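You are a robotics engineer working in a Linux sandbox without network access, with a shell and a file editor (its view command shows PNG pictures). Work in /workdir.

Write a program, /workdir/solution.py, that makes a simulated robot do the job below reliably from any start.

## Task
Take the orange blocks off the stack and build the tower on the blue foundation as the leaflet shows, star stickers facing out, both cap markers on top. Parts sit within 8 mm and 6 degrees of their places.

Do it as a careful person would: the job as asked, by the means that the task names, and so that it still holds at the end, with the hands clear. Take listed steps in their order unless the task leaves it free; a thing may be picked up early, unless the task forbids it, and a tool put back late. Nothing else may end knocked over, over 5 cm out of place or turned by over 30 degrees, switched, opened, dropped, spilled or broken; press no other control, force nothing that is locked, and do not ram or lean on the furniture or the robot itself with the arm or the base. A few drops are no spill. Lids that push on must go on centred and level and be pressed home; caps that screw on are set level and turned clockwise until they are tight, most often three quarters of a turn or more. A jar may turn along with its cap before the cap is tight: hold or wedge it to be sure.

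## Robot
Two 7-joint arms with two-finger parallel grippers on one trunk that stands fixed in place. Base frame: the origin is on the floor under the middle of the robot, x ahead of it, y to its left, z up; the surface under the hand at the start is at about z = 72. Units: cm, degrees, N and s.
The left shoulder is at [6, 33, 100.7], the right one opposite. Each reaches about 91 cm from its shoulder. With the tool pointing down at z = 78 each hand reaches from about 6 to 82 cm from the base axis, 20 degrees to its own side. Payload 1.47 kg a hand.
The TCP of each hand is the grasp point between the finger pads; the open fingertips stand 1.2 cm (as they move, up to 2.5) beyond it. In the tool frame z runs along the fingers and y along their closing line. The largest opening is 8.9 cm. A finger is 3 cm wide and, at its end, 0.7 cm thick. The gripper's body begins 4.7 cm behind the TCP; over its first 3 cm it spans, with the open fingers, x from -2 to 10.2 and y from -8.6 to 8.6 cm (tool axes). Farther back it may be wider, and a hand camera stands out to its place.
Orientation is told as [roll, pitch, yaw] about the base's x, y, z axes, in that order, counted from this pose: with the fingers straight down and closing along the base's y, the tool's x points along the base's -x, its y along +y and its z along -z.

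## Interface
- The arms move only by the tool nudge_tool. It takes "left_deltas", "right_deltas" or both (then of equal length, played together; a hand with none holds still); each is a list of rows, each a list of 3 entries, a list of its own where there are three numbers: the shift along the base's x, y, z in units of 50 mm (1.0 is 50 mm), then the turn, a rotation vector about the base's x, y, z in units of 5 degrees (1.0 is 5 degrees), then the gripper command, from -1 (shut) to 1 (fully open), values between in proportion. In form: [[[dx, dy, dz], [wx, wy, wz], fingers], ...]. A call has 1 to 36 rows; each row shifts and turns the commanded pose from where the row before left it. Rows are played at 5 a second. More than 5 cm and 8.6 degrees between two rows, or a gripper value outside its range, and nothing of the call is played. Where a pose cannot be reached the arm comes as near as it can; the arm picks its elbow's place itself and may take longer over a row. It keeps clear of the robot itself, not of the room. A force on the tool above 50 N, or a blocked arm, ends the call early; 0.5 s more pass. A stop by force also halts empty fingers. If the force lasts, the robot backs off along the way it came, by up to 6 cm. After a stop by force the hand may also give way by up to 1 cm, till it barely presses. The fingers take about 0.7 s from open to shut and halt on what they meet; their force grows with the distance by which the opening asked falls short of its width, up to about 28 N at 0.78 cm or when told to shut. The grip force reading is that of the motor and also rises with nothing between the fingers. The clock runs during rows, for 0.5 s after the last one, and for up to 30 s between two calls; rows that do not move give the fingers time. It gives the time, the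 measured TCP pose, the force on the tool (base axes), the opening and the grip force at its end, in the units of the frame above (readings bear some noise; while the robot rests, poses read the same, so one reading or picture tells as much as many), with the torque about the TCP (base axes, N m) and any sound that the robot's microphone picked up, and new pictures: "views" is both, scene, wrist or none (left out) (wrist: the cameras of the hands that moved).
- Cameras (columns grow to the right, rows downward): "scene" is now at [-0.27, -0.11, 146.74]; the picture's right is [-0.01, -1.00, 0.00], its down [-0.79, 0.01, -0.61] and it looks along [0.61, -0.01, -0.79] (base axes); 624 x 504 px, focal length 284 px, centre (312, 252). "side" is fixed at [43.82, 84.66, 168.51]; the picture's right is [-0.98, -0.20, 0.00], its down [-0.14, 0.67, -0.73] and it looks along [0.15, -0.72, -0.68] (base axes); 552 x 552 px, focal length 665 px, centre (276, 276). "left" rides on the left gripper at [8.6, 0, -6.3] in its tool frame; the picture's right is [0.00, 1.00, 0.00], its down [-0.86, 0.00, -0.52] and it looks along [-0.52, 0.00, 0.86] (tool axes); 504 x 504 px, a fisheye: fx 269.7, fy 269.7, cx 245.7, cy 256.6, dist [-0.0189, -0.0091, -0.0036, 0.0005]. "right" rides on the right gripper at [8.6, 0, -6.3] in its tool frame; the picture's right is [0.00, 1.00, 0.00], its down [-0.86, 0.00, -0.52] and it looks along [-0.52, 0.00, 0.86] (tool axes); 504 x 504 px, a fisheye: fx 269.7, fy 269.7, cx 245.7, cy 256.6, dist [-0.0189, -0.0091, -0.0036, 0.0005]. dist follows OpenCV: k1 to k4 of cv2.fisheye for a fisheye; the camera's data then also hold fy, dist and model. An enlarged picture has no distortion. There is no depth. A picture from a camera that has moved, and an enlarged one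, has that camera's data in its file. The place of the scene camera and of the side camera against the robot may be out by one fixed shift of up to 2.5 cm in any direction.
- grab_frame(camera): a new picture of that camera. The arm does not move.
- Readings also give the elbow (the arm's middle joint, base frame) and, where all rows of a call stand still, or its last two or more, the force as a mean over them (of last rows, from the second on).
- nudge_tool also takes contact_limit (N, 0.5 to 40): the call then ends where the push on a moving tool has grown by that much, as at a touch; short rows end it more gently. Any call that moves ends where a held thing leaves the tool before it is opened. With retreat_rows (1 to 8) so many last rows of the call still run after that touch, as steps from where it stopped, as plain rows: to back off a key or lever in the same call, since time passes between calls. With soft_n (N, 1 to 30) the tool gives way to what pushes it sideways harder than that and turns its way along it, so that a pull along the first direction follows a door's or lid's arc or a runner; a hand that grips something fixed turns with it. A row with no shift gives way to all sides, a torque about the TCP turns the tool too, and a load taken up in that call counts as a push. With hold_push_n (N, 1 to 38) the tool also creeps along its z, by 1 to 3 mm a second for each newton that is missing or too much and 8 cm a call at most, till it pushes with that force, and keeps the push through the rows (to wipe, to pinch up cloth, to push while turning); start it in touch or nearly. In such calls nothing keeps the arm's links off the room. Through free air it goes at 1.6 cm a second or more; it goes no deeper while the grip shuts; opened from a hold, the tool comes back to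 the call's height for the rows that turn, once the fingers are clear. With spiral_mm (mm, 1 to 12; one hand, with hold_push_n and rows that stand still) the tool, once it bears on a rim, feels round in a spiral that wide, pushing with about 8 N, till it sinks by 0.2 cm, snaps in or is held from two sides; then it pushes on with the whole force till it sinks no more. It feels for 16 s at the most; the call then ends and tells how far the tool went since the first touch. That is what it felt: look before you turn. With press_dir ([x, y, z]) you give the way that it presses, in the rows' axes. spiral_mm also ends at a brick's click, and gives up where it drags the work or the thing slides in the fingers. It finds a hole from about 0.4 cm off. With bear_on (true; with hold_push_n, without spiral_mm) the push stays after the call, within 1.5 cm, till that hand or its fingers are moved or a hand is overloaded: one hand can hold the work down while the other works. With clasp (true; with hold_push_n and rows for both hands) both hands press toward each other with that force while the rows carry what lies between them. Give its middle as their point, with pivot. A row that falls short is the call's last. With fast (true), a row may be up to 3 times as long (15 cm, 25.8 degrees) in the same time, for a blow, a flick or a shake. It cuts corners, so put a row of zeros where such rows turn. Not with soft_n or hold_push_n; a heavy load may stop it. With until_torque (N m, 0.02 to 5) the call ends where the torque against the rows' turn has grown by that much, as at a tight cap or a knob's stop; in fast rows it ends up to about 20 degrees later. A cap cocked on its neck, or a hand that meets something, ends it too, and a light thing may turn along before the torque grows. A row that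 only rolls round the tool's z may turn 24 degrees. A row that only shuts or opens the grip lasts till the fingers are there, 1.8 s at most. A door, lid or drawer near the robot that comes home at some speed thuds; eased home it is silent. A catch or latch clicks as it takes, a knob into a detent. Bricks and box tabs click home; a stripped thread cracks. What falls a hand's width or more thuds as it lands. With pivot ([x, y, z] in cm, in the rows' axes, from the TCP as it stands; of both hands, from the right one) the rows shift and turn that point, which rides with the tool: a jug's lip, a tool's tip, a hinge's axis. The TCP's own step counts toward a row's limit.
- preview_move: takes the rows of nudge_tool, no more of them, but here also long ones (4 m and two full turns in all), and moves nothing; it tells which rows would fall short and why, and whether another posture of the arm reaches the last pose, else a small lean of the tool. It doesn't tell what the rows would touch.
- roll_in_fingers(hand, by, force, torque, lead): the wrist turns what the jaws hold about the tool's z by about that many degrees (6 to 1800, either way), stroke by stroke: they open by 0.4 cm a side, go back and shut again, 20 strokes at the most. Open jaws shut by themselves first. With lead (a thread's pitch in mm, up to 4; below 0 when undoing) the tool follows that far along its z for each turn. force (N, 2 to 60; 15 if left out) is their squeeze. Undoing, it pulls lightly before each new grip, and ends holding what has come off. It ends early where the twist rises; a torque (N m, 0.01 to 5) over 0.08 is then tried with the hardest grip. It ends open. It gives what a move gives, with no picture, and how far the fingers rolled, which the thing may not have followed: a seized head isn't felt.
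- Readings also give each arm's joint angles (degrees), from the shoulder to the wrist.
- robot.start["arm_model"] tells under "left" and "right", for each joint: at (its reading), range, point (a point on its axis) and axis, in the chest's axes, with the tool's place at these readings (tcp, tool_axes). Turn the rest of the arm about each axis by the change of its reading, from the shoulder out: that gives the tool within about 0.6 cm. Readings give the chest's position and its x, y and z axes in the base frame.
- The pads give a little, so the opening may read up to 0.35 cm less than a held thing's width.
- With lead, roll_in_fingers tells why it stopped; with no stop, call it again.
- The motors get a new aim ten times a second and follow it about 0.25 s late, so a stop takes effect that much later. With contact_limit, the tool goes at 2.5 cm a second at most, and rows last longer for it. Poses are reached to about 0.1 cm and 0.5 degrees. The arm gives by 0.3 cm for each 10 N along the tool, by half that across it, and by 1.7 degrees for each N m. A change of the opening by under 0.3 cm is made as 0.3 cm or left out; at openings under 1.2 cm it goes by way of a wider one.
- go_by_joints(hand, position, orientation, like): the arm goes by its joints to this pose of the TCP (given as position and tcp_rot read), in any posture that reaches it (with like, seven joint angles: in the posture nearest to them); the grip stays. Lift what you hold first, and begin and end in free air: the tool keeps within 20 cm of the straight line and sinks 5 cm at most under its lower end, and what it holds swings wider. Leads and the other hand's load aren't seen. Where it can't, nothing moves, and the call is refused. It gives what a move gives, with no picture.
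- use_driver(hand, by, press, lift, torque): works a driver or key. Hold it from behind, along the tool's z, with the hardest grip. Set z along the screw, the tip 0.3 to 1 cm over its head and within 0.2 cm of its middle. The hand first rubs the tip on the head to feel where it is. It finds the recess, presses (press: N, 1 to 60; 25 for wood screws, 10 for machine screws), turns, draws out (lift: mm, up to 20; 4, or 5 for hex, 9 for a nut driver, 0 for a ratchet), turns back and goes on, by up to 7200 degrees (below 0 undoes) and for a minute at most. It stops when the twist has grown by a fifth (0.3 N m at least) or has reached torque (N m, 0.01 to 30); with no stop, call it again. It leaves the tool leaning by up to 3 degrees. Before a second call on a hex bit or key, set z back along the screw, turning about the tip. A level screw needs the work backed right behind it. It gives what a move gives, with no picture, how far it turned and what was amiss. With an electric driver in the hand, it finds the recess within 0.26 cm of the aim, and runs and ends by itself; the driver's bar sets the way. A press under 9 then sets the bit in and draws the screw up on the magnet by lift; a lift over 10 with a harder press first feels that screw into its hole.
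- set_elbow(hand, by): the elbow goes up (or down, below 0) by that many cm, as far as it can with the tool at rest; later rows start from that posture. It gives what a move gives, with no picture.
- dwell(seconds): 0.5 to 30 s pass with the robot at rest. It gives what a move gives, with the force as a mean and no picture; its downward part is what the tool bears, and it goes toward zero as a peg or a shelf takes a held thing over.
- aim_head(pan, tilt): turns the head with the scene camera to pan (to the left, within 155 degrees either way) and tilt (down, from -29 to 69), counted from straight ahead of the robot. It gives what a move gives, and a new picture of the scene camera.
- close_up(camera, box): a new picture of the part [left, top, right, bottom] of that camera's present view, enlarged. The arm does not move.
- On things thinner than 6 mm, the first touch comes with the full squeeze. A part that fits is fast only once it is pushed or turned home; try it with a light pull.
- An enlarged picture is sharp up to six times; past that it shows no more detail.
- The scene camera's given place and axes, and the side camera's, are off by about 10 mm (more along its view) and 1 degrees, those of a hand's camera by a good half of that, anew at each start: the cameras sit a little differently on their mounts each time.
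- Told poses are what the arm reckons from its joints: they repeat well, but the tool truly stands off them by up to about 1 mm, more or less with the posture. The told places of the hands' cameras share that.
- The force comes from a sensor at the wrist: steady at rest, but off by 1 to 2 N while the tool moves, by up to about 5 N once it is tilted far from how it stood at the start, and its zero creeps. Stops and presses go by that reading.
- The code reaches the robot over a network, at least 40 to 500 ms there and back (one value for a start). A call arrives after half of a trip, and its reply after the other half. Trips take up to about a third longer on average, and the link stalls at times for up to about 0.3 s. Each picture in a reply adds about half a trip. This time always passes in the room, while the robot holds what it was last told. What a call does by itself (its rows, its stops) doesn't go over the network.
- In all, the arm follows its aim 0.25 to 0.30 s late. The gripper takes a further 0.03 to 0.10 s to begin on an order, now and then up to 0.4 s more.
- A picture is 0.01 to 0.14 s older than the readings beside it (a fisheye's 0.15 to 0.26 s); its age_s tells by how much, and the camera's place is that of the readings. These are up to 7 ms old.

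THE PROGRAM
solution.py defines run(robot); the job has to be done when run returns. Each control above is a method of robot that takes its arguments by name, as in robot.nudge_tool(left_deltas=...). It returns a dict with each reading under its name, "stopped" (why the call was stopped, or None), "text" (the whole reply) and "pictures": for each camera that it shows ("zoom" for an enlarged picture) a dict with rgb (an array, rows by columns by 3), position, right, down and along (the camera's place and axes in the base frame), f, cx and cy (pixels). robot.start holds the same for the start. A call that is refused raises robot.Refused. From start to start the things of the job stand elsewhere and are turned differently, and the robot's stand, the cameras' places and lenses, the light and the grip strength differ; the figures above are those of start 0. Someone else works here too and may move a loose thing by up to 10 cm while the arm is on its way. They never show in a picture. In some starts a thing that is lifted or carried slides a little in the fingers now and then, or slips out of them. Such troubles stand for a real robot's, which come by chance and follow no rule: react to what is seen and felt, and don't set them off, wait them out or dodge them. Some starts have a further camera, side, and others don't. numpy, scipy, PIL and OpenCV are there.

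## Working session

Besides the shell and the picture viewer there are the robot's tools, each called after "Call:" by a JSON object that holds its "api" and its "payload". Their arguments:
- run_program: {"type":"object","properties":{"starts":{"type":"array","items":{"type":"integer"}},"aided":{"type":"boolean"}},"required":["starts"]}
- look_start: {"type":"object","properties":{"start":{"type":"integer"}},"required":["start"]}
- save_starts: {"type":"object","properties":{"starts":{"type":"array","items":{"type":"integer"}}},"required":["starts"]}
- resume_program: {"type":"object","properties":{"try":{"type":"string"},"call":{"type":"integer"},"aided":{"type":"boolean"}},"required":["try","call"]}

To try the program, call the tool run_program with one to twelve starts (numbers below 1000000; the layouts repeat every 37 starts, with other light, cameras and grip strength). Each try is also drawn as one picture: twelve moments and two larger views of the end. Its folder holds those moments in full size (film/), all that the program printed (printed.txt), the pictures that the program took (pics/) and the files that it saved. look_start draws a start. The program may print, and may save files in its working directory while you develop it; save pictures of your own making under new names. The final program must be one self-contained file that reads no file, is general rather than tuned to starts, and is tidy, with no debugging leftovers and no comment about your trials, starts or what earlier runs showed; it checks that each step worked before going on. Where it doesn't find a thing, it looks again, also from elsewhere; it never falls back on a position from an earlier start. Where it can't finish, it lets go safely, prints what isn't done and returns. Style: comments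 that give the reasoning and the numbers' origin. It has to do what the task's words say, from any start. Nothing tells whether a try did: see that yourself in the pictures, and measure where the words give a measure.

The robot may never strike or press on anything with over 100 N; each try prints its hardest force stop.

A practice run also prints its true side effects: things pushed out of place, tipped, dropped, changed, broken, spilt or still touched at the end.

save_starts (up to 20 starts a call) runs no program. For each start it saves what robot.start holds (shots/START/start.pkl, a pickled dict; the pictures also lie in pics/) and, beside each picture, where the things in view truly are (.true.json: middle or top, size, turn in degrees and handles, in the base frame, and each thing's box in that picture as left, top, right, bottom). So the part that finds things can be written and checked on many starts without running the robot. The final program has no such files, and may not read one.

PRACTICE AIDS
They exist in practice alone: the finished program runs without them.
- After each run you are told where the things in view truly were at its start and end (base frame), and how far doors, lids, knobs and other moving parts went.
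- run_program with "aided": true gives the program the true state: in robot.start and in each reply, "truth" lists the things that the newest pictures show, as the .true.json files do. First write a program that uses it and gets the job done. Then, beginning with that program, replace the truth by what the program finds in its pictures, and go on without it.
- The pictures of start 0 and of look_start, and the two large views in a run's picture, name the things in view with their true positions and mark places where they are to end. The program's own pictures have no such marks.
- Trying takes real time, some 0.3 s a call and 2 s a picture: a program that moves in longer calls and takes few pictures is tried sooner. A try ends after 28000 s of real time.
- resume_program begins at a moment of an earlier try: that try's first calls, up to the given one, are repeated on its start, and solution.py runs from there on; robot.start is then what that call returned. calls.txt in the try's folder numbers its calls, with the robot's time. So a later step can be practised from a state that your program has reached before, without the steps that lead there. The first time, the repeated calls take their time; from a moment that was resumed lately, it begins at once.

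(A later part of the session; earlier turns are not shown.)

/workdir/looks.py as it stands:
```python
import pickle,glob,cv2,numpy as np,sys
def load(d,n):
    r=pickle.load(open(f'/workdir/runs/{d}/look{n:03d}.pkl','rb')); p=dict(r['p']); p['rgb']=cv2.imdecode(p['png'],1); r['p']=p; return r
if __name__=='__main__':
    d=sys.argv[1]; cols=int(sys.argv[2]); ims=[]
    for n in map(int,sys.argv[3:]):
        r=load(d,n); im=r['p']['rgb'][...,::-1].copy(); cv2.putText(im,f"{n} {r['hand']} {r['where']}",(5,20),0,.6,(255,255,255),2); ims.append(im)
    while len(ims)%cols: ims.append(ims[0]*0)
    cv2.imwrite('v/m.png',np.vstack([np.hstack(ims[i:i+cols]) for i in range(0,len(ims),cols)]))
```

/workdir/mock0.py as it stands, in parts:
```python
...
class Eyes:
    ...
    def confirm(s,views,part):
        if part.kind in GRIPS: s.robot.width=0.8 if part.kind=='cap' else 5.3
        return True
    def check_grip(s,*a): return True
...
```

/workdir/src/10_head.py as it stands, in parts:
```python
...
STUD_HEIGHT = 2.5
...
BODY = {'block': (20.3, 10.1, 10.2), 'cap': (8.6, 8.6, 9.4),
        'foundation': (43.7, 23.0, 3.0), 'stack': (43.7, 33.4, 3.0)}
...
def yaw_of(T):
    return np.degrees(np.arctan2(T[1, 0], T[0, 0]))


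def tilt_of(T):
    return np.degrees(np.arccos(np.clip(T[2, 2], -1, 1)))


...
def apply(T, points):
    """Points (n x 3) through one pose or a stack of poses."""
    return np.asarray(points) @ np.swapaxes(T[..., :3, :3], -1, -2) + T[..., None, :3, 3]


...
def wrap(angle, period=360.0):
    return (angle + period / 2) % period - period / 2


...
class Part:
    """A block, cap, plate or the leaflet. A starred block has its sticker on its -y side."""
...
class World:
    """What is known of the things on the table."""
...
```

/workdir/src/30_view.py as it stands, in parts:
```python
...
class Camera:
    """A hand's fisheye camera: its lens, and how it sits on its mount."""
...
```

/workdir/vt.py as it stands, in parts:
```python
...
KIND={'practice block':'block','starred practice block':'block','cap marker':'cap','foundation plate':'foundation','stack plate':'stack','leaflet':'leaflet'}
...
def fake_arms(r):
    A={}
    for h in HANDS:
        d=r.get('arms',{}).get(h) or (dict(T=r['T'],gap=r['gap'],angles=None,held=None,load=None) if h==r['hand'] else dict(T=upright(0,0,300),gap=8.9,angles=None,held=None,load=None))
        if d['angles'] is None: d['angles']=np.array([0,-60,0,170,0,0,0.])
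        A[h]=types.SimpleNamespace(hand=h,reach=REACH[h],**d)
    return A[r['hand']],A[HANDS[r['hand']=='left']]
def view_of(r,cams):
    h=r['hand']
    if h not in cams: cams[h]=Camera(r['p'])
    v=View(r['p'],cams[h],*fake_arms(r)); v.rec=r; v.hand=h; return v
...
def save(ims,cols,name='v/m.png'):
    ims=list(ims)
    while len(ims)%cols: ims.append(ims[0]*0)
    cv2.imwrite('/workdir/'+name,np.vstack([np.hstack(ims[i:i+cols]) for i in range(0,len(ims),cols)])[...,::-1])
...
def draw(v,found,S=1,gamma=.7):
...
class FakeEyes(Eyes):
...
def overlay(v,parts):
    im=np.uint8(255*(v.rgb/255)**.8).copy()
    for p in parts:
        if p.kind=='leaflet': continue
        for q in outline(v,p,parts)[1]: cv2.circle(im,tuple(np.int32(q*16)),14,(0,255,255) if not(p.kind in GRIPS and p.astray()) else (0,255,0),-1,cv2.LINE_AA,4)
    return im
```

Call:
{"api": "run_program", "payload": {"starts": [74,75,76,77,78,79,80,81,82,83,84,85], "aided": true}}

```text
start 74: the program ran to its end; ended at 584 s after 266 calls; force stops 0; side effects: none; picture: runs/016_start74/film.png
truly, at the start (base frame, cm): foundation plate middle [69.6, -9.7, 74.8], turned 11.0 degrees; practice block middle [55.4, 24.9, 91.5], turned -85.0 degrees; practice block middle [76.0, 26.7, 91.5], turned -85.0 degrees; practice block middle [54.6, 35.2, 91.5], turned -85.0 degrees; practice block middle [75.1, 36.9, 91.5], turned -85.0 degrees; practice block middle [55.4, 24.9, 81.3], turned -85.0 degrees; practice block middle [76.0, 26.7, 81.3], turned -85.0 degrees; practice block middle [54.6, 35.2, 81.3], turned -85.0 degrees; practice block middle [75.1, 36.9, 81.3], turned -85.0 degrees; starred practice block middle [56.3, 14.6, 81.3], turned -85.0 degrees; starred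 practice block middle [76.9, 16.4, 81.3], turned -85.0 degrees; cap marker middle [60.4, -49.8, 76.7], turned 119.0 degrees; cap marker middle [59.3, -34.5, 76.7], turned 44.0 degrees
truly, at the end (base frame, cm): foundation plate middle [69.6, -9.7, 74.8], turned 11.0 degrees; practice block middle [84.8, -6.7, 81.3], turned -169.0 degrees; practice block middle [64.7, -10.8, 81.3], turned -170.0 degrees; practice block middle [74.8, -8.8, 81.3], turned -169.0 degrees; practice block middle [54.3, -12.8, 81.3], turned -169.0 degrees; practice block middle [60.3, -16.7, 91.5], turned -79.0 degrees; practice block middle [78.6, -2.6, 91.5], turned -79.0 degrees; practice block middle [80.6, -12.9, 91.5], turned -79.0 degrees; practice block middle [58.6, -6.5, 91.5], turned -79.0 degrees; starred practice block middle [68.8, -4.5, 101.7], turned 101.0 degrees; starred practice block middle [70.6, -14.9, 101.7], turned -79.0 degrees; cap marker middle [75.6, -13.6, 110.2], turned -169.0 degrees; cap marker middle [63.9, -5.6, 110.2], turned 101.0 degrees
The tower stands as the leaflet shows.
done t 584 real 1183 looks 94
verdict [0.08, 0.17, 0.2, 0.21, 0.15, 0.18, 0.16, 0.15, 0.15, 0.24, 0.2, 0.35]

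start 75: the program ran to its end; ended at 612 s after 261 calls; force stops 0; side effects: none; picture: runs/016_start75/film.png
truly, at the start (base frame, cm): foundation plate middle [71.3, -8.3, 74.8], turned -161.0 degrees; practice block middle [49.9, 33.4, 91.5], turned -78.0 degrees; practice block middle [70.1, 37.9, 91.5], turned -78.0 degrees; practice block middle [47.7, 43.5, 91.5], turned -78.0 degrees; practice block middle [67.9, 47.9, 91.5], turned -78.0 degrees; practice block middle [49.9, 33.4, 81.3], turned -78.0 degrees; practice block middle [70.1, 37.9, 81.3], turned -78.0 degrees; practice block middle [47.7, 43.5, 81.3], turned -78.0 degrees; practice block middle [67.9, 47.9, 81.3], turned -78.0 degrees; starred practice block middle [52.1, 23.4, 81.3], turned -78.0 degrees; starred practice block middle [72.3, 27.8, 81.3], turned -78.0 degrees; cap marker middle [61.0, -51.6, 76.7], turned -172.0 degrees; cap marker middle [52.4, -39.5, 76.7], turned -159.0 degrees
truly, at the end (base frame, cm): foundation plate middle [71.3, -8.3, 74.8], turned -161.0 degrees; practice block middle [85.9, -2.9, 81.3], turned -161.0 degrees; practice block middle [76.3, -6.4, 81.3], turned -161.0 degrees; practice block middle [66.5, -9.9, 81.3], turned -160.0 degrees; practice block middle [56.6, -13.7, 81.3], turned -160.0 degrees; practice block middle [63.2, -16.5, 91.5], turned -70.0 degrees; practice block middle [79.2, 0.1, 91.5], turned -70.0 degrees; practice block middle [59.8, -6.9, 91.5], turned -70.0 degrees; practice block middle [82.6, -9.6, 91.5], turned -70.0 degrees; starred practice block middle [69.3, -3.5, 101.7], turned 110.0 degrees; starred practice block middle [72.8, -13.1, 101.7], turned -70.0 degrees; cap marker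 middle [77.8, -11.4, 110.2], turned -160.0 degrees; cap marker middle [64.4, -5.2, 110.2], turned -160.0 degrees
The tower stands as the leaflet shows.
done t 610 real 1185 looks 92
verdict [0.37, 0.26, 0.11, 0.38, 0.25, 0.07, 0.25, 0.15, 0.2, 0.33, 0.14, 0.38]

start 76: the program ran to its end; ended at 576 s after 263 calls; force stops 0; side effects: none; picture: runs/016_start76/film.png
truly, at the start (base frame, cm): foundation plate middle [56.0, -22.1, 74.8], turned -11.0 degrees; practice block middle [44.0, 25.3, 91.5], turned -98.0 degrees; practice block middle [64.5, 22.5, 91.5], turned -98.0 degrees; practice block middle [45.4, 35.5, 91.5], turned -98.0 degrees; practice block middle [65.9, 32.8, 91.5], turned -98.0 degrees; practice block middle [44.0, 25.3, 81.3], turned -98.0 degrees; practice block middle [64.5, 22.5, 81.3], turned -98.0 degrees; practice block middle [45.4, 35.5, 81.3], turned -98.0 degrees; starred practice block middle [42.6, 15.1, 81.3], turned -98.0 degrees; starred practice block middle [63.1, 12.3, 81.3], turned -98.0 degrees; cap marker middle [40.7, -53.8, 76.7], turned 11.0 degrees; cap marker middle [46.8, -65.4, 76.7], turned -79.0 degrees
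truly, at the end (base frame, cm): foundation plate middle [56.0, -22.1, 74.8], turned -11.0 degrees; practice block middle [71.3, -24.9, 81.3], turned 169.0 degrees; practice block middle [61.2, -23.0, 81.3], turned 169.0 degrees; practice block middle [51.1, -21.0, 81.3], turned 169.0 degrees; practice block middle [41.1, -19.1, 81.3], turned 169.0 degrees; practice block middle [67.0, -18.8, 91.5], turned -101.0 degrees; practice block middle [46.9, -14.8, 91.5], turned -101.0 degrees; practice block middle [65.2, -28.8, 91.5], turned -101.0 degrees; practice block middle [44.9, -25.3, 91.5], turned -101.0 degrees; starred practice block middle [56.7, -16.9, 101.7], turned 79.0 degrees; starred practice block middle [54.9, -27.1, 101.7], turned -101.0 degrees; cap marker middle [51.9, -15.9, 110.2], turned 79.0 degrees; cap marker middle [59.9, -28.0, 110.2], turned -11.0 degrees
The tower stands as the leaflet shows.
done t 576 real 1133 looks 92
verdict [0.28, 0.2, 0.17, 0.21, 0.29, 0.24, 0.12, 0.33, 0.32, 0.14, 0.19, 0.24]

start 77: the program ran to its end; ended at 927 s after 350 calls; force stops 0; side effects: none; picture: runs/016_start77/film.png
truly, at the start (base frame, cm): foundation plate middle [60.5, -8.0, 74.8], turned 160.0 degrees; practice block middle [50.3, 33.3, 91.5], turned -83.0 degrees; practice block middle [70.8, 35.7, 91.5], turned -83.0 degrees; practice block middle [49.0, 43.5, 91.5], turned -83.0 degrees; practice block middle [69.5, 46.0, 91.5], turned -83.0 degrees; practice block middle [50.3, 33.3, 81.3], turned -83.0 degrees; practice block middle [70.8, 35.7, 81.3], turned -83.0 degrees; practice block middle [49.0, 43.5, 81.3], turned -83.0 degrees; practice block middle [69.5, 46.0, 81.3], turned -83.0 degrees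; starred practice block middle [51.5, 23.0, 81.3], turned -83.0 degrees; starred practice block middle [72.0, 25.5, 81.3], turned -83.0 degrees; cap marker middle [34.0, -40.6, 76.7], turned 170.0 degrees; cap marker middle [50.6, -52.4, 76.7], turned -69.0 degrees
truly, at the end (base frame, cm): foundation plate middle [60.5, -8.0, 74.8], turned 160.0 degrees; practice block middle [75.2, -13.6, 81.3], turned 160.0 degrees; practice block middle [65.6, -10.0, 81.3], turned 160.0 degrees; practice block middle [55.7, -6.4, 81.3], turned 160.0 degrees; practice block middle [46.1, -2.8, 81.3], turned 160.0 degrees; practice block middle [72.0, -6.9, 91.5], turned -110.0 degrees; practice block middle [52.9, 0.4, 91.5], turned -111.0 degrees; practice block middle [68.5, -16.5, 91.5], turned -110.0 degrees; practice block middle [49.0, -9.5, 91.5], turned -111.0 degrees; starred practice block middle [62.3, -3.5, 101.7], turned 69.0 degrees; starred practice block middle [58.6, -13.1, 101.7], turned -110.0 degrees; cap marker middle [34.0, -40.6, 76.7], turned 170.0 degrees; cap marker middle [51.3, -51.8, 76.7], turned -68.0 degrees
Looking again, as a block slipped out of the left hand.
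Looking again, as the cap does not sit down.
Not done: step 6, back cap; step 6, front cap.
done t 924 real 1693 looks 127
verdict [0.15, 0.17, 0.36, 0.37, 0.32, 0.23, 0.2, 0.17, 0.35, 0.3, 56.69, 51.61]

start 78: the program ran to its end; ended at 800 s after 307 calls; force stops 0; side effects: none; picture: runs/016_start78/film.png
truly, at the start (base frame, cm): foundation plate middle [56.1, -22.3, 74.8], turned -162.0 degrees; practice block middle [54.9, 25.6, 91.5], turned -105.0 degrees; practice block middle [74.8, 20.1, 91.5], turned -105.0 degrees; practice block middle [57.6, 35.5, 91.5], turned -105.0 degrees; practice block middle [77.5, 30.1, 91.5], turned -105.0 degrees; practice block middle [54.9, 25.6, 81.3], turned -105.0 degrees; practice block middle [74.8, 20.1, 81.3], turned -105.0 degrees; practice block middle [57.6, 35.5, 81.3], turned -105.0 degrees; practice block middle [77.5, 30.1, 81.3], turned -105.0 degrees; starred practice block middle [52.2, 15.6, 81.3], turned -105.0 degrees; starred practice block middle [72.1, 10.2, 81.3], turned -105.0 degrees; cap marker middle [43.5, -49.3, 76.7], turned 111.0 degrees; cap marker middle [74.7, -49.0, 76.7], turned 173.0 degrees
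truly, at the end (base frame, cm): foundation plate middle [56.1, -22.3, 74.8], turned -162.0 degrees; practice block middle [41.4, -27.2, 81.3], turned -161.0 degrees; practice block middle [61.0, -20.7, 81.3], turned -162.0 degrees; practice block middle [51.1, -23.9, 81.3], turned -162.0 degrees; practice block middle [70.8, -17.6, 81.3], turned -162.0 degrees; practice block middle [67.4, -23.9, 91.5], turned -72.0 degrees; practice block middle [47.8, -30.4, 91.5], turned -71.0 degrees; practice block middle [64.0, -14.3, 91.5], turned -71.0 degrees; practice block middle [44.4, -20.7, 91.5], turned -71.0 degrees; starred practice block middle [57.4, -27.1, 101.7], turned -72.0 degrees; starred practice block middle [54.3, -17.2, 101.7], turned 108.0 degrees; cap marker middle [49.4, -18.9, 110.2], turned 109.0 degrees; cap marker middle [62.4, -25.4, 110.2], turned -160.0 degrees
Looking again, as the foundation is not where it was.
The tower stands as the leaflet shows.
done t 798 real 1413 looks 110
verdict [0.09, 0.05, 0.11, 0.14, 0.15, 0.11, 0.32, 0.34, 0.31, 0.29, 0.3, 0.25]

start 79: the program ran to its end; ended at 727 s after 316 calls; force stops 0; side effects: none; picture: runs/016_start79/film.png
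truly, at the start (base frame, cm): foundation plate middle [73.8, -11.6, 74.8], turned -170.0 degrees; practice block middle [50.1, 37.5, 91.5], turned -89.0 degrees; practice block middle [70.7, 37.7, 91.5], turned -89.0 degrees; practice block middle [50.0, 47.8, 91.5], turned -89.0 degrees; practice block middle [70.6, 48.0, 91.5], turned -89.0 degrees; practice block middle [50.1, 37.5, 81.3], turned -89.0 degrees; practice block middle [70.7, 37.7, 81.3], turned -89.0 degrees; practice block middle [50.0, 47.8, 81.3], turned -89.0 degrees; practice block middle [70.6, 48.0, 81.3], turned -89.0 degrees; starred practice block middle [50.2, 27.2, 81.3], turned -89.0 degrees; starred practice block middle [70.8, 27.4, 81.3], turned -89.0 degrees; cap marker middle [55.1, -40.2, 76.7], turned -89.0 degrees; cap marker middle [69.7, -49.1, 76.7], turned 92.0 degrees
truly, at the end (base frame, cm): foundation plate middle [73.8, -11.6, 74.8], turned -170.0 degrees; practice block middle [88.7, -8.7, 81.3], turned -170.0 degrees; practice block middle [78.6, -10.7, 81.3], turned -170.0 degrees; practice block middle [58.5, -14.4, 81.3], turned -169.0 degrees; practice block middle [68.6, -12.4, 81.3], turned -169.0 degrees; practice block middle [84.5, -14.9, 91.5], turned -79.0 degrees; practice block middle [70.9, 37.6, 81.3], turned -89.0 degrees; practice block middle [62.4, -8.6, 91.5], turned -79.0 degrees; practice block middle [64.6, -18.7, 91.5], turned -79.0 degrees; starred practice block middle [50.2, 27.2, 81.3], turned -89.0 degrees; starred practice block middle [70.8, 27.3, 81.3], turned -90.0 degrees; cap marker middle [55.1, -40.2, 76.7], turned -89.0 degrees; cap marker middle [69.7, -49.1, 76.7], turned 92.0 degrees
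Looking again, as the block does not sit down.
Looking again, as a block slipped out of the left hand.
Looking again, as a block is not where it was.
Not done: step 4, block 1; step 5, back starred block; step 5, front starred block; step 6, back cap; step 6, front cap.
done t 726 real 1388 looks 118
verdict [0.39, 0.28, 0.17, 0.15, 0.34, 0.25, 10.26, 0.46, 48.65, 39.59, 48.31, 48.64]

start 80: the program ran to its end; ended at 641 s after 279 calls; force stops 0; side effects: none; picture: runs/016_start80/film.png
truly, at the start (base frame, cm): foundation plate middle [64.3, -8.7, 74.8], turned -171.0 degrees; practice block middle [55.9, 33.2, 91.5], turned -101.0 degrees; practice block middle [76.1, 29.4, 91.5], turned -101.0 degrees; practice block middle [57.8, 43.4, 91.5], turned -101.0 degrees; practice block middle [78.1, 39.5, 91.5], turned -101.0 degrees; practice block middle [55.9, 33.2, 81.3], turned -101.0 degrees; practice block middle [76.1, 29.4, 81.3], turned -101.0 degrees; practice block middle [57.8, 43.4, 81.3], turned -101.0 degrees; practice block middle [78.1, 39.5, 81.3], turned -101.0 degrees; starred practice block middle [54.0, 23.1, 81.3], turned -101.0 degrees; starred practice block middle [74.2, 19.3, 81.3], turned -101.0 degrees; cap marker middle [34.2, -39.7, 76.7], turned 54.0 degrees; cap marker middle [53.3, -51.0, 76.7], turned 138.0 degrees
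truly, at the end (base frame, cm): foundation plate middle [64.3, -8.7, 74.8], turned -171.0 degrees; practice block middle [49.1, -11.3, 81.3], turned -170.0 degrees; practice block middle [69.5, -8.0, 81.3], turned -171.0 degrees; practice block middle [59.1, -9.7, 81.3], turned -170.0 degrees; practice block middle [79.6, -6.4, 81.3], turned -171.0 degrees; practice block middle [75.2, -12.1, 91.5], turned -81.0 degrees; practice block middle [55.2, -15.7, 91.5], turned -81.0 degrees; practice block middle [73.5, -2.1, 91.5], turned -81.0 degrees; practice block middle [53.3, -5.5, 91.5], turned -80.0 degrees; starred practice block middle [65.4, -13.8, 101.7], turned -81.0 degrees; starred practice block middle [63.5, -3.8, 101.7], turned 99.0 degrees; cap marker middle [58.4, -4.5, 110.2], turned 100.0 degrees; cap marker middle [70.2, -13.3, 110.2], turned -170.0 degrees
The tower stands as the leaflet shows.
done t 640 real 1205 looks 99
verdict [0.13, 0.16, 0.23, 0.2, 0.12, 0.41, 0.2, 0.28, 0.3, 0.19, 0.33, 0.13]

start 81: the program ran to its end; ended at 577 s after 259 calls; force stops 0; side effects: none; picture: runs/016_start81/film.png
truly, at the start (base frame, cm): foundation plate middle [39.3, -8.5, 74.8], turned -104.0 degrees; practice block middle [41.4, 37.7, 91.5], turned -82.0 degrees; practice block middle [61.9, 40.9, 91.5], turned -82.0 degrees; practice block middle [39.6, 48.3, 91.5], turned -82.0 degrees; practice block middle [60.4, 51.1, 91.5], turned -81.0 degrees; practice block middle [41.2, 37.8, 81.3], turned -82.0 degrees; practice block middle [61.7, 40.7, 81.3], turned -82.0 degrees; practice block middle [39.5, 48.1, 81.3], turned -82.0 degrees; practice block middle [60.1, 50.9, 81.3], turned -81.0 degrees; starred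 practice block middle [42.5, 27.4, 81.3], turned -82.0 degrees; starred practice block middle [63.0, 30.5, 81.3], turned -82.0 degrees; cap marker middle [45.8, -45.9, 76.7], turned 44.0 degrees; cap marker middle [71.4, -8.0, 76.7], turned -64.0 degrees
truly, at the end (base frame, cm): foundation plate middle [39.3, -8.5, 74.8], turned -104.0 degrees; practice block middle [35.4, -23.5, 81.3], turned -104.0 degrees; practice block middle [38.1, -13.7, 81.3], turned -104.0 degrees; practice block middle [40.5, -3.6, 81.3], turned -104.0 degrees; practice block middle [42.9, 6.3, 81.3], turned -104.0 degrees; practice block middle [46.7, -0.2, 91.5], turned 166.0 degrees; practice block middle [31.8, -17.6, 91.5], turned 166.0 degrees; practice block middle [41.8, -20.0, 91.5], turned 166.0 degrees; practice block middle [36.8, 2.4, 91.5], turned 166.0 degrees; starred practice block middle [34.0, -7.5, 101.7], turned 166.0 degrees; starred practice block middle [44.1, -10.1, 101.7], turned -14.0 degrees; cap marker middle [45.5, -5.0, 110.2], turned 75.0 degrees; cap marker middle [32.9, -12.5, 110.2], turned -14.0 degrees
The tower stands as the leaflet shows.
done t 576 real 1157 looks 92
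verdict [0.24, 0.12, 0.21, 0.17, 0.46, 0.26, 0.34, 0.36, 0.41, 0.39, 0.27, 0.31]

start 82: the program ran to its end; ended at 657 s after 280 calls; force stops 0; side effects: none; picture: runs/016_start82/film.png
truly, at the start (base frame, cm): foundation plate middle [65.9, -24.0, 74.8], turned 5.0 degrees; practice block middle [45.6, 13.1, 91.5], turned -97.0 degrees; practice block middle [66.0, 10.5, 91.5], turned -97.0 degrees; practice block middle [46.9, 23.3, 91.5], turned -97.0 degrees; practice block middle [67.3, 20.7, 91.5], turned -97.0 degrees; practice block middle [45.6, 13.1, 81.3], turned -97.0 degrees; practice block middle [66.0, 10.5, 81.3], turned -97.0 degrees; practice block middle [46.9, 23.3, 81.3], turned -97.0 degrees; practice block middle [67.3, 20.7, 81.3], turned -97.0 degrees; starred practice block middle [44.3, 2.8, 81.3], turned -97.0 degrees; starred practice block middle [64.7, 0.2, 81.3], turned -97.0 degrees; cap marker middle [33.4, -48.2, 76.7], turned -24.0 degrees; cap marker middle [51.4, -52.2, 76.7], turned 134.0 degrees
truly, at the end (base frame, cm): foundation plate middle [65.9, -24.0, 74.8], turned 5.0 degrees; practice block middle [71.0, -23.3, 81.3], turned -175.0 degrees; practice block middle [81.2, -22.3, 81.3], turned -175.0 degrees; practice block middle [60.8, -24.2, 81.3], turned -175.0 degrees; practice block middle [50.6, -25.2, 81.3], turned -174.0 degrees; practice block middle [76.4, -28.0, 91.5], turned -84.0 degrees; practice block middle [75.4, -17.5, 91.5], turned -84.0 degrees; practice block middle [55.9, -29.9, 91.5], turned -84.0 degrees; practice block middle [55.1, -19.7, 91.5], turned -84.0 degrees; starred practice block middle [65.3, -18.7, 101.7], turned 96.0 degrees; starred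 practice block middle [66.2, -28.9, 101.7], turned -84.0 degrees; cap marker middle [60.0, -19.1, 110.2], turned 95.0 degrees; cap marker middle [71.3, -28.7, 110.2], turned -174.0 degrees
The tower stands as the leaflet shows.
done t 655 real 1307 looks 99
verdict [0.37, 0.26, 0.26, 0.18, 0.32, 0.23, 0.57, 0.12, 0.28, 0.23, 0.21, 0.4]

start 83: the program ran to its end; ended at 611 s after 276 calls; force stops 0; side effects: none; picture: runs/016_start83/film.png
truly, at the start (base frame, cm): foundation plate middle [42.8, -10.0, 74.8], turned 96.0 degrees; practice block middle [42.7, 38.4, 91.5], turned -84.0 degrees; practice block middle [63.1, 40.3, 91.5], turned -85.0 degrees; practice block middle [41.6, 48.6, 91.5], turned -85.0 degrees; practice block middle [62.1, 50.5, 91.5], turned -85.0 degrees; practice block middle [42.5, 38.3, 81.3], turned -85.0 degrees; practice block middle [63.1, 40.3, 81.3], turned -85.0 degrees; practice block middle [41.6, 48.6, 81.3], turned -85.0 degrees; practice block middle [62.1, 50.5, 81.3], turned -85.0 degrees; starred practice block middle [43.5, 28.1, 81.3], turned -85.0 degrees; starred practice block middle [64.1, 30.0, 81.3], turned -85.0 degrees; cap marker middle [63.8, -16.6, 76.7], turned 110.0 degrees; cap marker middle [42.1, -46.8, 76.7], turned 109.0 degrees; stack plate middle [52.8, 39.3, 74.8], turned -85.0 degrees
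truly, at the end (base frame, cm): foundation plate middle [42.8, -10.0, 74.8], turned 96.0 degrees; practice block middle [44.4, -25.7, 81.3], turned -84.0 degrees; practice block middle [43.3, -15.4, 81.3], turned -84.0 degrees; practice block middle [42.3, -4.9, 81.3], turned -84.0 degrees; practice block middle [41.1, 5.2, 81.3], turned -84.0 degrees; practice block middle [49.1, -19.9, 91.5], turned -174.0 degrees; practice block middle [38.8, -20.9, 91.5], turned -174.0 degrees; practice block middle [46.7, 0.5, 91.5], turned -174.0 degrees; practice block middle [36.5, -0.7, 91.5], turned -174.0 degrees; starred practice block middle [37.7, -10.8, 101.7], turned -174.0 degrees; starred practice block middle [48.0, -9.8, 101.7], turned 6.0 degrees; cap marker middle [47.4, -4.9, 110.2], turned 96.0 degrees; cap marker middle [38.4, -15.8, 110.2], turned -173.0 degrees
The tower stands as the leaflet shows.
done t 610 real 1211 looks 99
verdict [0.19, 0.07, 0.29, 0.34, 0.32, 0.23, 0.42, 0.14, 0.35, 0.27, 0.57, 0.25]

start 84: the program ran to its end; ended at 2535 s after 1018 calls; force stops 0; side effects: none; picture: runs/016_start84/film.png
truly, at the start (base frame, cm): foundation plate middle [52.1, -32.0, 74.8], turned 108.0 degrees; practice block middle [42.9, 23.9, 91.5], turned -88.0 degrees; practice block middle [63.5, 24.6, 91.5], turned -88.0 degrees; practice block middle [43.0, 34.3, 91.5], turned -88.0 degrees; practice block middle [63.5, 34.9, 91.5], turned -88.0 degrees; practice block middle [42.9, 23.9, 81.3], turned -88.0 degrees; practice block middle [63.5, 24.6, 81.3], turned -88.0 degrees; practice block middle [42.8, 34.2, 81.3], turned -88.0 degrees; practice block middle [63.4, 34.9, 81.3], turned -88.0 degrees; starred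 practice block middle [43.2, 13.6, 81.3], turned -88.0 degrees; starred practice block middle [63.9, 14.3, 81.3], turned -88.0 degrees; cap marker middle [51.8, -69.0, 76.7], turned -139.0 degrees; cap marker middle [64.8, -64.5, 76.7], turned -4.0 degrees
truly, at the end (base frame, cm): foundation plate middle [49.0, -41.1, 74.8], turned 107.0 degrees; practice block middle [53.3, -55.8, 81.3], turned 106.0 degrees; practice block middle [47.4, -36.1, 81.3], turned -74.0 degrees; practice block middle [50.3, -46.1, 81.3], turned -74.0 degrees; practice block middle [44.6, -26.4, 81.3], turned -74.0 degrees; practice block middle [47.0, -52.3, 91.5], turned -164.0 degrees; practice block middle [51.1, -29.6, 91.5], turned -164.0 degrees; practice block middle [41.1, -32.7, 91.5], turned -163.0 degrees; starred practice block middle [44.0, -42.3, 101.7], turned -164.0 degrees; starred practice block middle [54.0, -39.5, 101.7], turned 16.0 degrees; cap marker middle [45.5, -47.3, 110.2], turned -163.0 degrees; cap marker middle [52.3, -34.5, 110.2], turned 16.0 degrees
ck failed.
Looking again, as the grip on a block failed.
Looking again, as the grip on a block failed.
Looking again, as the grip on a block failed.
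Looking again, as the grip on a block failed.
Looking again, as the grip on a block failed.
Looking again, as the grip on a block failed.
Looking again, as the grip on a block failed.
Looking again, as a block slipped out of the left hand.
Looking again, as the grip on a block failed.
Looking again, as a block slipped out of the right hand.
Looking again, as a block slipped out of the right hand.
The tower stands as the leaflet shows.
done t 2534 real 4213 looks 376
verdict [0.15, 0.13, 0.22, 0.24, 0.24, 0.16, 0.08, 0.18, 0.13, 0.32, 0.23, 0.26]

start 85: the program ran to its end; ended at 659 s after 284 calls; force stops 0; side effects: none; picture: runs/016_start85/film.png
truly, at the start (base frame, cm): foundation plate middle [56.4, -12.1, 74.8], turned 21.0 degrees; practice block middle [48.2, 31.9, 91.5], turned -79.0 degrees; practice block middle [68.5, 35.9, 91.5], turned -79.0 degrees; practice block middle [46.2, 42.0, 91.5], turned -79.0 degrees; practice block middle [66.5, 46.0, 91.5], turned -79.0 degrees; practice block middle [48.2, 31.9, 81.3], turned -79.0 degrees; practice block middle [68.5, 35.9, 81.3], turned -79.0 degrees; practice block middle [46.2, 42.0, 81.3], turned -79.0 degrees; practice block middle [66.5, 46.0, 81.3], turned -79.0 degrees; starred practice block middle [50.2, 21.8, 81.3], turned -79.0 degrees; starred practice block middle [70.5, 25.8, 81.3], turned -79.0 degrees; cap marker middle [41.1, -43.8, 76.7], turned 176.0 degrees; cap marker middle [60.9, -50.7, 76.7], turned -101.0 degrees
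truly, at the end (base frame, cm): foundation plate middle [56.4, -12.1, 74.8], turned 21.0 degrees; practice block middle [61.1, -10.3, 81.3], turned -160.0 degrees; practice block middle [70.6, -6.7, 81.3], turned -160.0 degrees; practice block middle [51.4, -13.9, 81.3], turned -160.0 degrees; practice block middle [41.8, -17.5, 81.3], turned -159.0 degrees; practice block middle [48.2, -20.8, 91.5], turned -69.0 degrees; practice block middle [67.4, -13.6, 91.5], turned -70.0 degrees; practice block middle [44.8, -11.0, 91.5], turned -69.0 degrees; practice block middle [63.8, -3.8, 91.5], turned -69.0 degrees; starred practice block middle [57.7, -17.1, 101.7], turned -69.0 degrees; starred practice block middle [54.1, -7.5, 101.7], turned 111.0 degrees; cap marker middle [49.3, -9.4, 110.2], turned -159.0 degrees; cap marker middle [62.6, -15.3, 110.2], turned -69.0 degrees
The tower stands as the leaflet shows.
done t 657 real 1280 looks 101
verdict [0.27, 0.13, 0.2, 0.23, 0.6, 0.48, 0.42, 0.15, 0.58, 0.5, 0.52, 0.53]
```

```bash
cd /workdir; cut -c1-170 runs/016_start77/out.txt | tail -60; cat v/offplan.txt
```

```text
   [57] confirm foundation ok err 0.09 -0.23 -0.05 yaw -0.4 tilt 0/0 0.41/63 grp 0.79 1.0s
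   [57] grip ok err 0.05 -0.23 0.11 yaw -0.5 tilt 0/0 0.89/56 grp 0.89 gap 5.24 0.5s
      touch 0.9 above goal; stopped in row 16 (right hand): the force on the tool change
   [59] confirm block ok err 0.24 -0.20 0.05 yaw 0.7 tilt 0/0 0.89/67 grp 0.79 1.1s
t=437 call 166 next: left block [69.7 45.9 75. ] lean 0 w 5.3 tip 0 -> step 4, block 1 0.3s
   [61] confirm block ok err 0.08 -0.14 0.05 yaw -0.1 tilt 0/0 0.87/133 grp 0.77 1.0s
Looking again, as a block slipped out of the left hand.
   [71] review, missing [] 17.2s
       foundation [60.5 -8.1 72. ] err -0.02 -0.10 -0.05 yaw -0.4 tilt 0/0 on None 
t=511 call 199 next: left block [69.3 45.8 75. ] lean 0 w 5.3 tip 0 -> step 4, block 1 0.3s
   [73] confirm block ok err 0.02 -0.02 0.05 yaw -0.2 tilt 0/0 0.84/131 grp 0.78 0.9s
   [75] confirm foundation ok err 0.07 -0.26 -0.05 yaw -0.8 tilt 0/0 0.76/91 grp 0.74 0.8s
   [75] grip ok err 0.06 0.02 0.13 yaw -0.4 tilt 1/0 0.92/48 grp 0.92 gap 5.28 0.5s
      touch 0.74 above goal; stopped in row 18 (left hand): the force on the tool changed
   [77] confirm block ok err 0.26 -0.00 0.05 yaw 0.4 tilt 0/0 0.83/70 grp 0.75 1.5s
t=569 call 216 next: left block* [51.6 23.  75. ] lean 40 w 5.3 tip 0 -> step 5, back starred block 2.1s
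   [79] confirm block ok err 0.18 -0.12 0.05 yaw -0.1 tilt 0/0 0.85/91 grp 0.90 1.3s
   [81] confirm foundation ok err 0.09 -0.21 -0.05 yaw -0.5 tilt 0/0 0.86/49 grp 0.92 1.2s
   [81] grip ok err 0.12 0.03 -0.01 yaw -0.5 tilt 0/0 0.94/41 grp 0.94 gap 5.28 0.6s
      touch 1.11 above goal; stopped in row 13 (left hand): the force on the tool changed
   [83] confirm block ok err 0.12 -0.05 0.05 yaw 0.6 tilt 0/0 0.87/53 grp 0.93 1.4s
t=620 call 234 next: left block* [72.1 25.4 75. ] lean 50 w 5.3 tip 0 -> step 5, front starred block 0.4s
   [85] confirm block ok err 0.09 0.11 0.05 yaw -0.3 tilt 0/0 0.97/63 grp 0.84 1.4s
   [87] confirm foundation ok err 0.01 -0.12 -0.05 yaw -0.4 tilt 0/0 0.87/49 grp 0.93 1.1s
   [87] grip ok err 0.20 0.15 -0.07 yaw -0.5 tilt 0/0 0.84/58 grp 0.84 gap 5.28 0.5s
      touch 0.52 above goal; stopped in row 16 (left hand): the force on the tool changed
   [89] confirm block ok err 0.23 0.18 0.05 yaw -0.3 tilt 0/0 0.86/56 grp 0.89 1.4s
t=664 call 251 next: right cap [ 50.6 -52.5  72. ] lean 20 w 0.8 tip 0 -> step 6, front cap 0.7s
   [91] confirm cap ok err 0.17 -0.44 0.00 yaw -0.1 tilt 0/0 0.79/95 grp 0.79 0.9s
   [93] confirm foundation ok err 0.08 -0.18 -0.05 yaw -0.4 tilt 0/0 0.47/63 grp 0.79 1.3s
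   [93] grip ok err -0.15 -0.62 0.37 yaw -0.1 tilt 8/0 BIG 0.81/54 grp 0.81 gap 0.8 0.5s
      touch 3.89 above goal; stopped in row 14 (right hand): the force on the tool change
   [95] confirm foundation ok err 0.07 -0.24 -0.05 yaw -0.4 tilt 0/0 0.49/63 grp 0.79 1.2s
   [95] grip ok err -0.06 -0.76 0.22 yaw 0.6 tilt 1/8 BIG 0.73/58 grp 0.73 gap 0.8 0.5s
      touch 3.94 above goal; stopped in row 6 (right hand): the force on the tool changed
   [97] confirm foundation ok err 0.11 -0.21 -0.05 yaw -0.4 tilt 0/0 0.44/63 grp 0.78 0.9s
   [97] grip ok err 0.02 -0.76 0.25 yaw 0.4 tilt 1/8 BIG 0.78/62 grp 0.78 gap 0.8 0.5s
      touch 3.94 above goal; stopped in row 7 (right hand): the force on the tool changed
   [99] confirm foundation ok err 0.11 -0.20 -0.05 yaw -0.4 tilt 0/0 0.50/63 grp 0.78 1.3s
   [99] grip ok err 0.12 -0.84 0.15 yaw -0.5 tilt 0/9 BIG 0.80/63 grp 0.80 gap 0.8 0.5s
      touch 3.95 above goal; stopped in row 8 (right hand): the force on the tool changed
   [101] confirm foundation ok err 0.11 -0.21 -0.05 yaw -0.4 tilt 0/0 0.57/63 grp 0.81 1.2s
   [101] grip ok err 0.18 -0.77 0.14 yaw -0.1 tilt 0/9 BIG 0.79/57 grp 0.79 gap 0.8 0.5s
      touch 3.99 above goal; stopped in row 7 (right hand): the force on the tool changed
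   [103] confirm foundation ok err 0.11 -0.19 -0.05 yaw -0.4 tilt 0/0 0.50/63 grp 0.80 1.0s
   [103] grip ok err 0.17 -0.83 0.14 yaw -0.5 tilt 0/8 BIG 0.75/64 grp 0.75 gap 0.8 0.5s
      touch 3.84 above goal; stopped in row 8 (right hand): the force on the tool changed
Looking again, as the cap does not sit down.
   [105] grip ok err -0.57 -0.67 0.10 yaw -0.5 tilt 0/8 BIG 0.68/85 grp 0.68 gap 0.8 0.5s
      touch 1.63 above goal; stopped in row 12 (right hand): the force on the tool change
   [107] confirm cap ok err 0.16 -0.37 0.00 yaw -0.6 tilt 0/0 0.81/75 grp 0.81 0.8s
   [117] review, missing [] 18.7s
       foundation [60.5 -8.1 72. ] err -0.05 -0.11 -0.05 yaw -0.5 tilt 0/0 on None 
next: nothing 29.2s
   [127] review, missing [] 12.3s
       foundation [60.5 -8.1 72. ] err -0.05 -0.08 -0.05 yaw -0.5 tilt 0/0 on None 
next: nothing 28.9s
Not done: step 6, back cap; step 6, front cap.
done t 924 real 1693 looks 127
verdict [0.15, 0.17, 0.36, 0.37, 0.32, 0.23, 0.2, 0.17, 0.35, 0.3, 56.69, 51.61]
0  R50 L30 L0 L0 L60 R20 L50 L0 L50 L40 R20 R40  29.4s
1  R50 L40 L12 L0 L60 R30 L40 L0 L50 L30 R30 R40  25.7s
2  R12 L30 L0 L0 R0 L0 L20 R30 R0 R0 R0 R0  8.8s
3  L40 L20 L0 L0 R30 L0 R50 L0 L30 L50 R20 L30  9.4s
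4  L0 L0 L30 L50 R20 L30 L30 L0 R0 R30 R0 R0  10.7s
5  R50 L50 L30 L0 R40t16 L30 L60 L12 L60 L50 R40 R30  62.1s
6  L0 L0 L20 L50 L50 L12 L30 L0 R12 L50 R30 L30  10.5s
7  L0 L0 L0 L0 L0 L0 L0 L0 L0 L0 R0 R40  7.7s
8  R30 R0 R12 L0 R0 R0 R20 L20 R0 R0 R30 R0  15.7s
9  L0 L0 L0 L0 L0 L0 L0 L0 L0 L0 R0 R20  11.5s
10  R0 R30 L20 L0 R0 L20 R20 L0 R0 R20 R0 R0  11.5s
11  L20 L0 L0 L0 R30 L12 L0 L0 R0 L20 R20 R0  8.7s
12  L50 L20 L0 L0 R50 L0 R50 L0 R20 L0> L40 L30 R30  17.4s
13  R0> R20 L30 L0 L0 R12 L20 R40 L0 R0 R40 R0 R0  25.2s
14  R40 L40 L20 L0 L50t8 R30 L50 L12 L50 L40 R40 R20  74.4s
15  R50 L30 L0 L0 L0 R50 L0 L0> R12 L0> R30 R20 R30 L40  24.5s
16  R20 R20 R30 L0 R0 R20 R30 L20 R0 R0 R0 R20  9.2s
17  L0 L0 L0 L30 L20 L0 L0 L0 L20 L0 R20 R0  10.2s
18  R40 L50 L30 L0 L40 R30 L50 L12 L50 L40 R40 R20  26.5s
19  R0 L20 L0 L0 R0 R12 L30 L0 R0 R30 R0 R0  22.0s
20  R40 L40 L20 L0 L30 R40 L0 L50 L50 L40 R40 R0  41.2s
21  L20 L0 L0 L0 L0 L0 L0 L0 L0 L0 L20 R0  58.6s
22  L0 L0 L0 L0 L0 L20 L0 L0 R0 L0 R0 R0  21.8s
23  L30 L0 L0 L0 L40 L0 L20 L0 R0 L12 R30 R0  15.5s
24  R20 L30 L0 L0 R12 L30 L30 L0 R0 L30 R20 R0  21.0s
25  R50 L40 L20 L0 R50t8 L0 R50t4 L20 R40 L0> R50 R40 R40  87.6s
26  L30 L0 L0 L0 L30 L0 L50 L0 L0 R0 R20 R10  8.3s
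27  L20 L0 L0 L0 L0 L0 L30 L0 L0 L20 L20 R30  15.7s
28  L40 L12 L0 L0 R30 L0 L50 L0 L20 L40 R0 R0  17.0s
29  L0 L0 L0 L0 L0 L20 L0 L0 R0 L12 R0 R0  9.6s
30  L40 L12 L0 L0 R30 L0 L50 L0 L20 L40 R0 R0  11.7s
31  L40 L20 L0 L0 R40 L0 R50 L0 R0 L20 L20 R30  13.3s
32  R20 L20 L0 L0 R0 L20 L20 L0 R0 L30 R20 R0  8.4s
33  R30 R20 L20 L0 R12 R12 R50 L0 R0 R20 R30 R20  17.9s
34  R0 L0 L0 L0 R0 L0 L0 L0 R0 L0 R0 R0  8.4s
35  L0 L0 L0 L20 L0 L0 L0 L30 L0 L12 R0 R0  12.0s
36  R40 L20 L0 L0 R30 L0 R40 L0 L40 L50 R30 R20  13.8s
```

```bash
cd /workdir && cat >> vt.py <<'EOF'

def replay(d,ns):
    """eyes, world, arms and views as a dev run had them at these looks"""
    recs=[load(d,n) for n in ns]; r=recs[0]; w=World()
    for k,T,s in r['parts']:
        q=Part(k,T.copy(),s); w.parts.append(q)
        if k in('foundation','stack'): setattr(w,k,q)
    for q,p,h in zip(w.parts,r['plates'],r['handled']): q.plate=None if p is None else w.parts[p]; q.handled=h
    E=FakeEyes(w); E.calibrated=True
    for q in recs:
        if q['hand'] not in E.cameras: E.cameras[q['hand']]=Camera(q['p']); E.cameras[q['hand']].mount=q['mounts'][q['hand']]
    views=[view_of(q,E.cameras) for q in recs]
    E.arms={a.hand:a for a in fake_arms(r)}
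    for a in E.arms.values(): a.load=None if a.load is None else w.parts[a.load]
    if len(views)==2: views[1].slack*=5
    return E,w,views
def terr(part,views):
    c=[t for v in views for t in v.rec['truth'] if KIND.get(t['name'])==part.kind]
    h=(BODY[part.kind][2]+(STUD_HEIGHT if part.kind!='cap' else 0))/2; m=apply(part.T,[(0,0,h)])[0]
    t=min(c,key=lambda t:np.linalg.norm(m-t['centre'])); e=m-t['centre']
    return np.r_[e,wrap(yaw_of(part.T)-t['yaw']-(90 if part.kind in('block','stack') else 0),90 if part.kind=='cap' else 180),tilt_of(part.T),t['tilt']]
EOF
cat > t20.py <<'EOF'
from vt import *
d=sys.argv[1]; n=int(sys.argv[2])
E,w,views=replay(d,(n,n+1)); arm=E.arms[views[0].hand]; p=arm.load
print('before',terr(p,views)); b=overlay(views[0],[p])
E.confirm(views,w.foundation); print(E.check_grip(views,arm),E.merits,terr(p,views))
save([cv2.resize(b,None,fx=1.5,fy=1.5),draw(views[0],E.last,1.5) if 0 else cv2.resize(draw(views[0],E.last,3),None,fx=.5,fy=.5,interpolation=cv2.INTER_AREA)],2)
EOF
python3 t20.py 016_start77 92
```

```text
before [ 0.06 -0.03  0.13 -0.18  0.09  0.  ]
True [np.float64(0.8764495637594094), np.float64(0.7499742957084159)] [-0.15 -0.62  0.37 -0.08  8.01  0.  ]
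```

View /workdir/v/m.png

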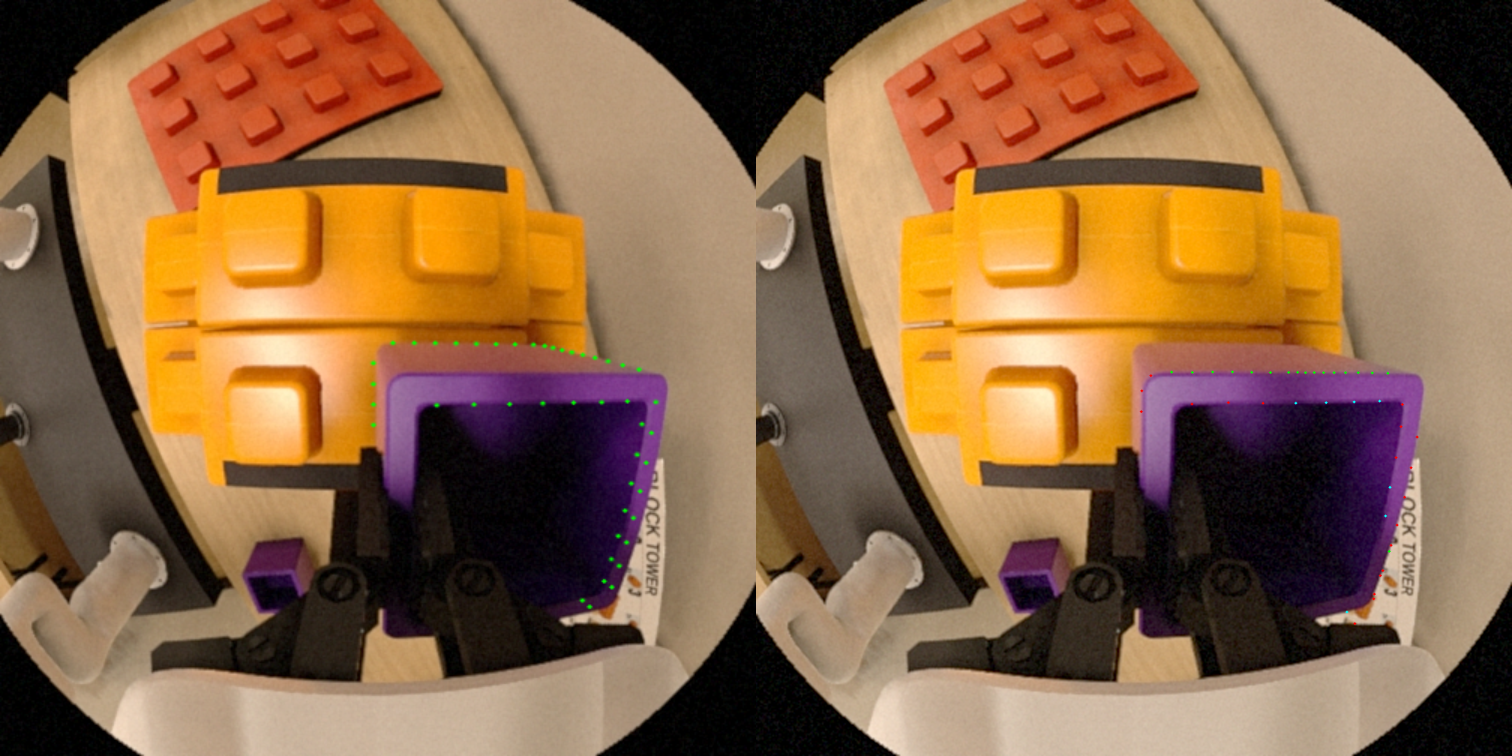

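```bash
cd /workdir && grep -h "grip " runs/016_*/out.txt | grep -v "Looking" | awk '{print $11}' | sort | uniq -c | sort -rn | head -20; cut -c1-150 runs/016_start79/out.txt | tail -52
```

```text
     64 0/0
     53 1/0
     12 0/1
     10 1/1
      6 2/0
      2 1/8
      2 0/9
      2 0/8
      1 8/0
      1 4/0
      1 3/1
      1 3/0
      1 16/16
      1 1/3
      touch 0.86 above goal; stopped in row 16 (left hand): the force on the tool changed
   [54] confirm block ok err -0.18 0.26 0.05 yaw 0.9 tilt 0/0 0.89/91 grp 0.82 0.9s
t=292 call 139 next: left block [70.5 47.9 85.2] lean 20 w 5.3 tip 0 -> step 2, block 3 0.3s
   [56] confirm block ok err -0.19 0.18 0.05 yaw -0.7 tilt 0/0 0.92/99 grp 0.87 1.0s
Looking again, as a block slipped out of the left hand.
   [66] review, missing [] 33.7s
       foundation [ 73.6 -11.5  72. ] err -0.21 0.13 -0.05 yaw 0.8 tilt 0/0 on None 
       block [50.1 37.1 85.2] err 0.01 -0.35 10.25 yaw 0.2 tilt 0/0 BIG on stack 
t=353 call 173 next: left block [70.8 37.6 85.2] lean 30 w 5.3 tip 0 -> step 2, block 3 0.7s
   [68] confirm block ok err -0.15 0.06 0.05 yaw -0.4 tilt 0/0 0.74/66 grp 0.82 1.4s
   [70] confirm foundation ok err -0.18 0.11 -0.05 yaw 0.7 tilt 0/0 0.53/79 grp 0.70 1.0s
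   [70] grip ok err -0.02 0.04 0.03 yaw 0.5 tilt 1/0 0.98/106 grp 0.98 gap 5.28 0.6s
      touch 0.89 above goal; stopped in row 17 (left hand): the force on the tool changed
   [72] confirm block ok err -0.18 0.11 0.05 yaw -0.1 tilt 0/0 0.89/104 grp 0.80 1.1s
t=419 call 190 next: left block [50.1 37.1 85.2] lean 0 w 5.3 tip 0 -> step 2, block 4 0.7s
   [74] confirm block FAILED err 0.02 -0.41 10.25 yaw 0.1 tilt 0/0 BIG 0.23/49 grp 0.73 0.9s
Looking again, as a block is not where it was.
   [84] review, missing [] 16.3s
       foundation [ 73.6 -11.4  72. ] err -0.22 0.24 -0.05 yaw 0.8 tilt 0/0 on None 
       block [69.8 42.7 81.2] err -0.92 -1.23 -0.26 yaw 0.4 tilt 91/0 BIG on None astray
t=467 call 218 next: left block [49.8 48.  85.2] lean 0 w 5.3 tip 0 -> step 2, block 4 2.0s
   [86] confirm block ok err -0.15 -0.01 0.05 yaw -0.0 tilt 0/0 0.87/85 grp 0.76 1.2s
   [88] confirm foundation ok err -0.35 0.16 -0.05 yaw 0.9 tilt 0/0 0.12/64 grp 0.57 1.0s
   [88] grip ok err -0.12 0.10 0.07 yaw -0.4 tilt 0/0 0.79/107 grp 0.79 gap 5.28 0.6s
      touch 0.9 above goal; stopped in row 16 (left hand): the force on the tool changed
   [90] confirm block ok err -0.09 0.11 0.05 yaw 0.0 tilt 0/0 0.88/106 grp 0.72 1.2s
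t=522 call 235 next: right block [49.9 37.2 75. ] lean 40 w 5.3 tip 16 -> step 3, block 1 29.6s
   [92] confirm block ok err 0.11 -0.48 0.05 yaw -0.5 tilt 0/0 0.61/72 grp 0.73 1.3s
   [94] confirm foundation ok err -0.14 -0.19 -0.05 yaw 0.7 tilt 0/0 0.75/62 grp 0.85 0.8s
   [94] grip ok err 0.03 -0.21 0.06 yaw 0.1 tilt 16/16 0.92/83 grp 0.92 gap 5.28 0.6s
      touch 0.9 above goal; stopped in row 14 (right hand): the force on the tool change
   [96] confirm block ok err 0.16 -0.08 0.05 yaw 0.5 tilt 0/0 0.93/86 grp 0.86 1.3s
t=591 call 253 next: left block [70.7 48.  75. ] lean 30 w 5.3 tip 0 -> step 3, block 2 2.1s
   [98] confirm block ok err -0.09 0.21 0.05 yaw -0.3 tilt 0/0 0.90/63 grp 0.80 1.0s
   [100] confirm foundation ok err -0.17 0.27 -0.05 yaw 0.9 tilt 0/0 0.22/103 grp 0.63 1.1s
   [100] grip ok err -0.01 0.15 0.23 yaw -0.3 tilt 2/0 0.91/62 grp 0.91 gap 5.32 0.6s
      touch 0.93 above goal; stopped in row 16 (left hand): the force on the tool changed
   [102] confirm block ok err -0.08 0.21 0.05 yaw -0.1 tilt 0/0 0.85/57 grp 0.79 1.3s
t=633 call 272 next: left block [49.9 48.  75. ] lean 12 w 5.3 tip 0 -> step 4, block 2 2.9s
   [104] confirm block ok err -0.04 0.31 0.05 yaw -0.4 tilt 0/0 0.84/123 grp 0.80 1.2s
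   [106] confirm foundation ok err -0.17 0.12 -0.05 yaw 0.8 tilt 0/0 0.34/62 grp 0.76 1.3s
   [106] grip ok err 0.03 0.23 0.14 yaw -0.1 tilt 1/0 0.90/49 grp 0.90 gap 5.32 0.6s
      touch 0.92 above goal; stopped in row 16 (left hand): the force on the tool changed
   [108] confirm block ok err -0.05 0.18 0.05 yaw -0.0 tilt 0/0 0.93/72 grp 0.82 1.0s
next: nothing 2.0s
   [118] review, missing [] 12.5s
       foundation [ 73.5 -11.3  72. ] err -0.30 0.27 -0.05 yaw 0.8 tilt 0/0 on None 
       block [70.5 42.7 80.5] err -0.30 -1.25 -0.91 yaw -0.0 tilt 91/0 BIG on None astray
next: nothing 1.6s
Not done: step 4, block 1; step 5, back starred block; step 5, front starred block; step 6, back cap; step 6, front cap.
done t 726 real 1388 looks 118
verdict [0.39, 0.28, 0.17, 0.15, 0.34, 0.25, 10.26, 0.46, 48.65, 39.59, 48.31, 48.64]
```

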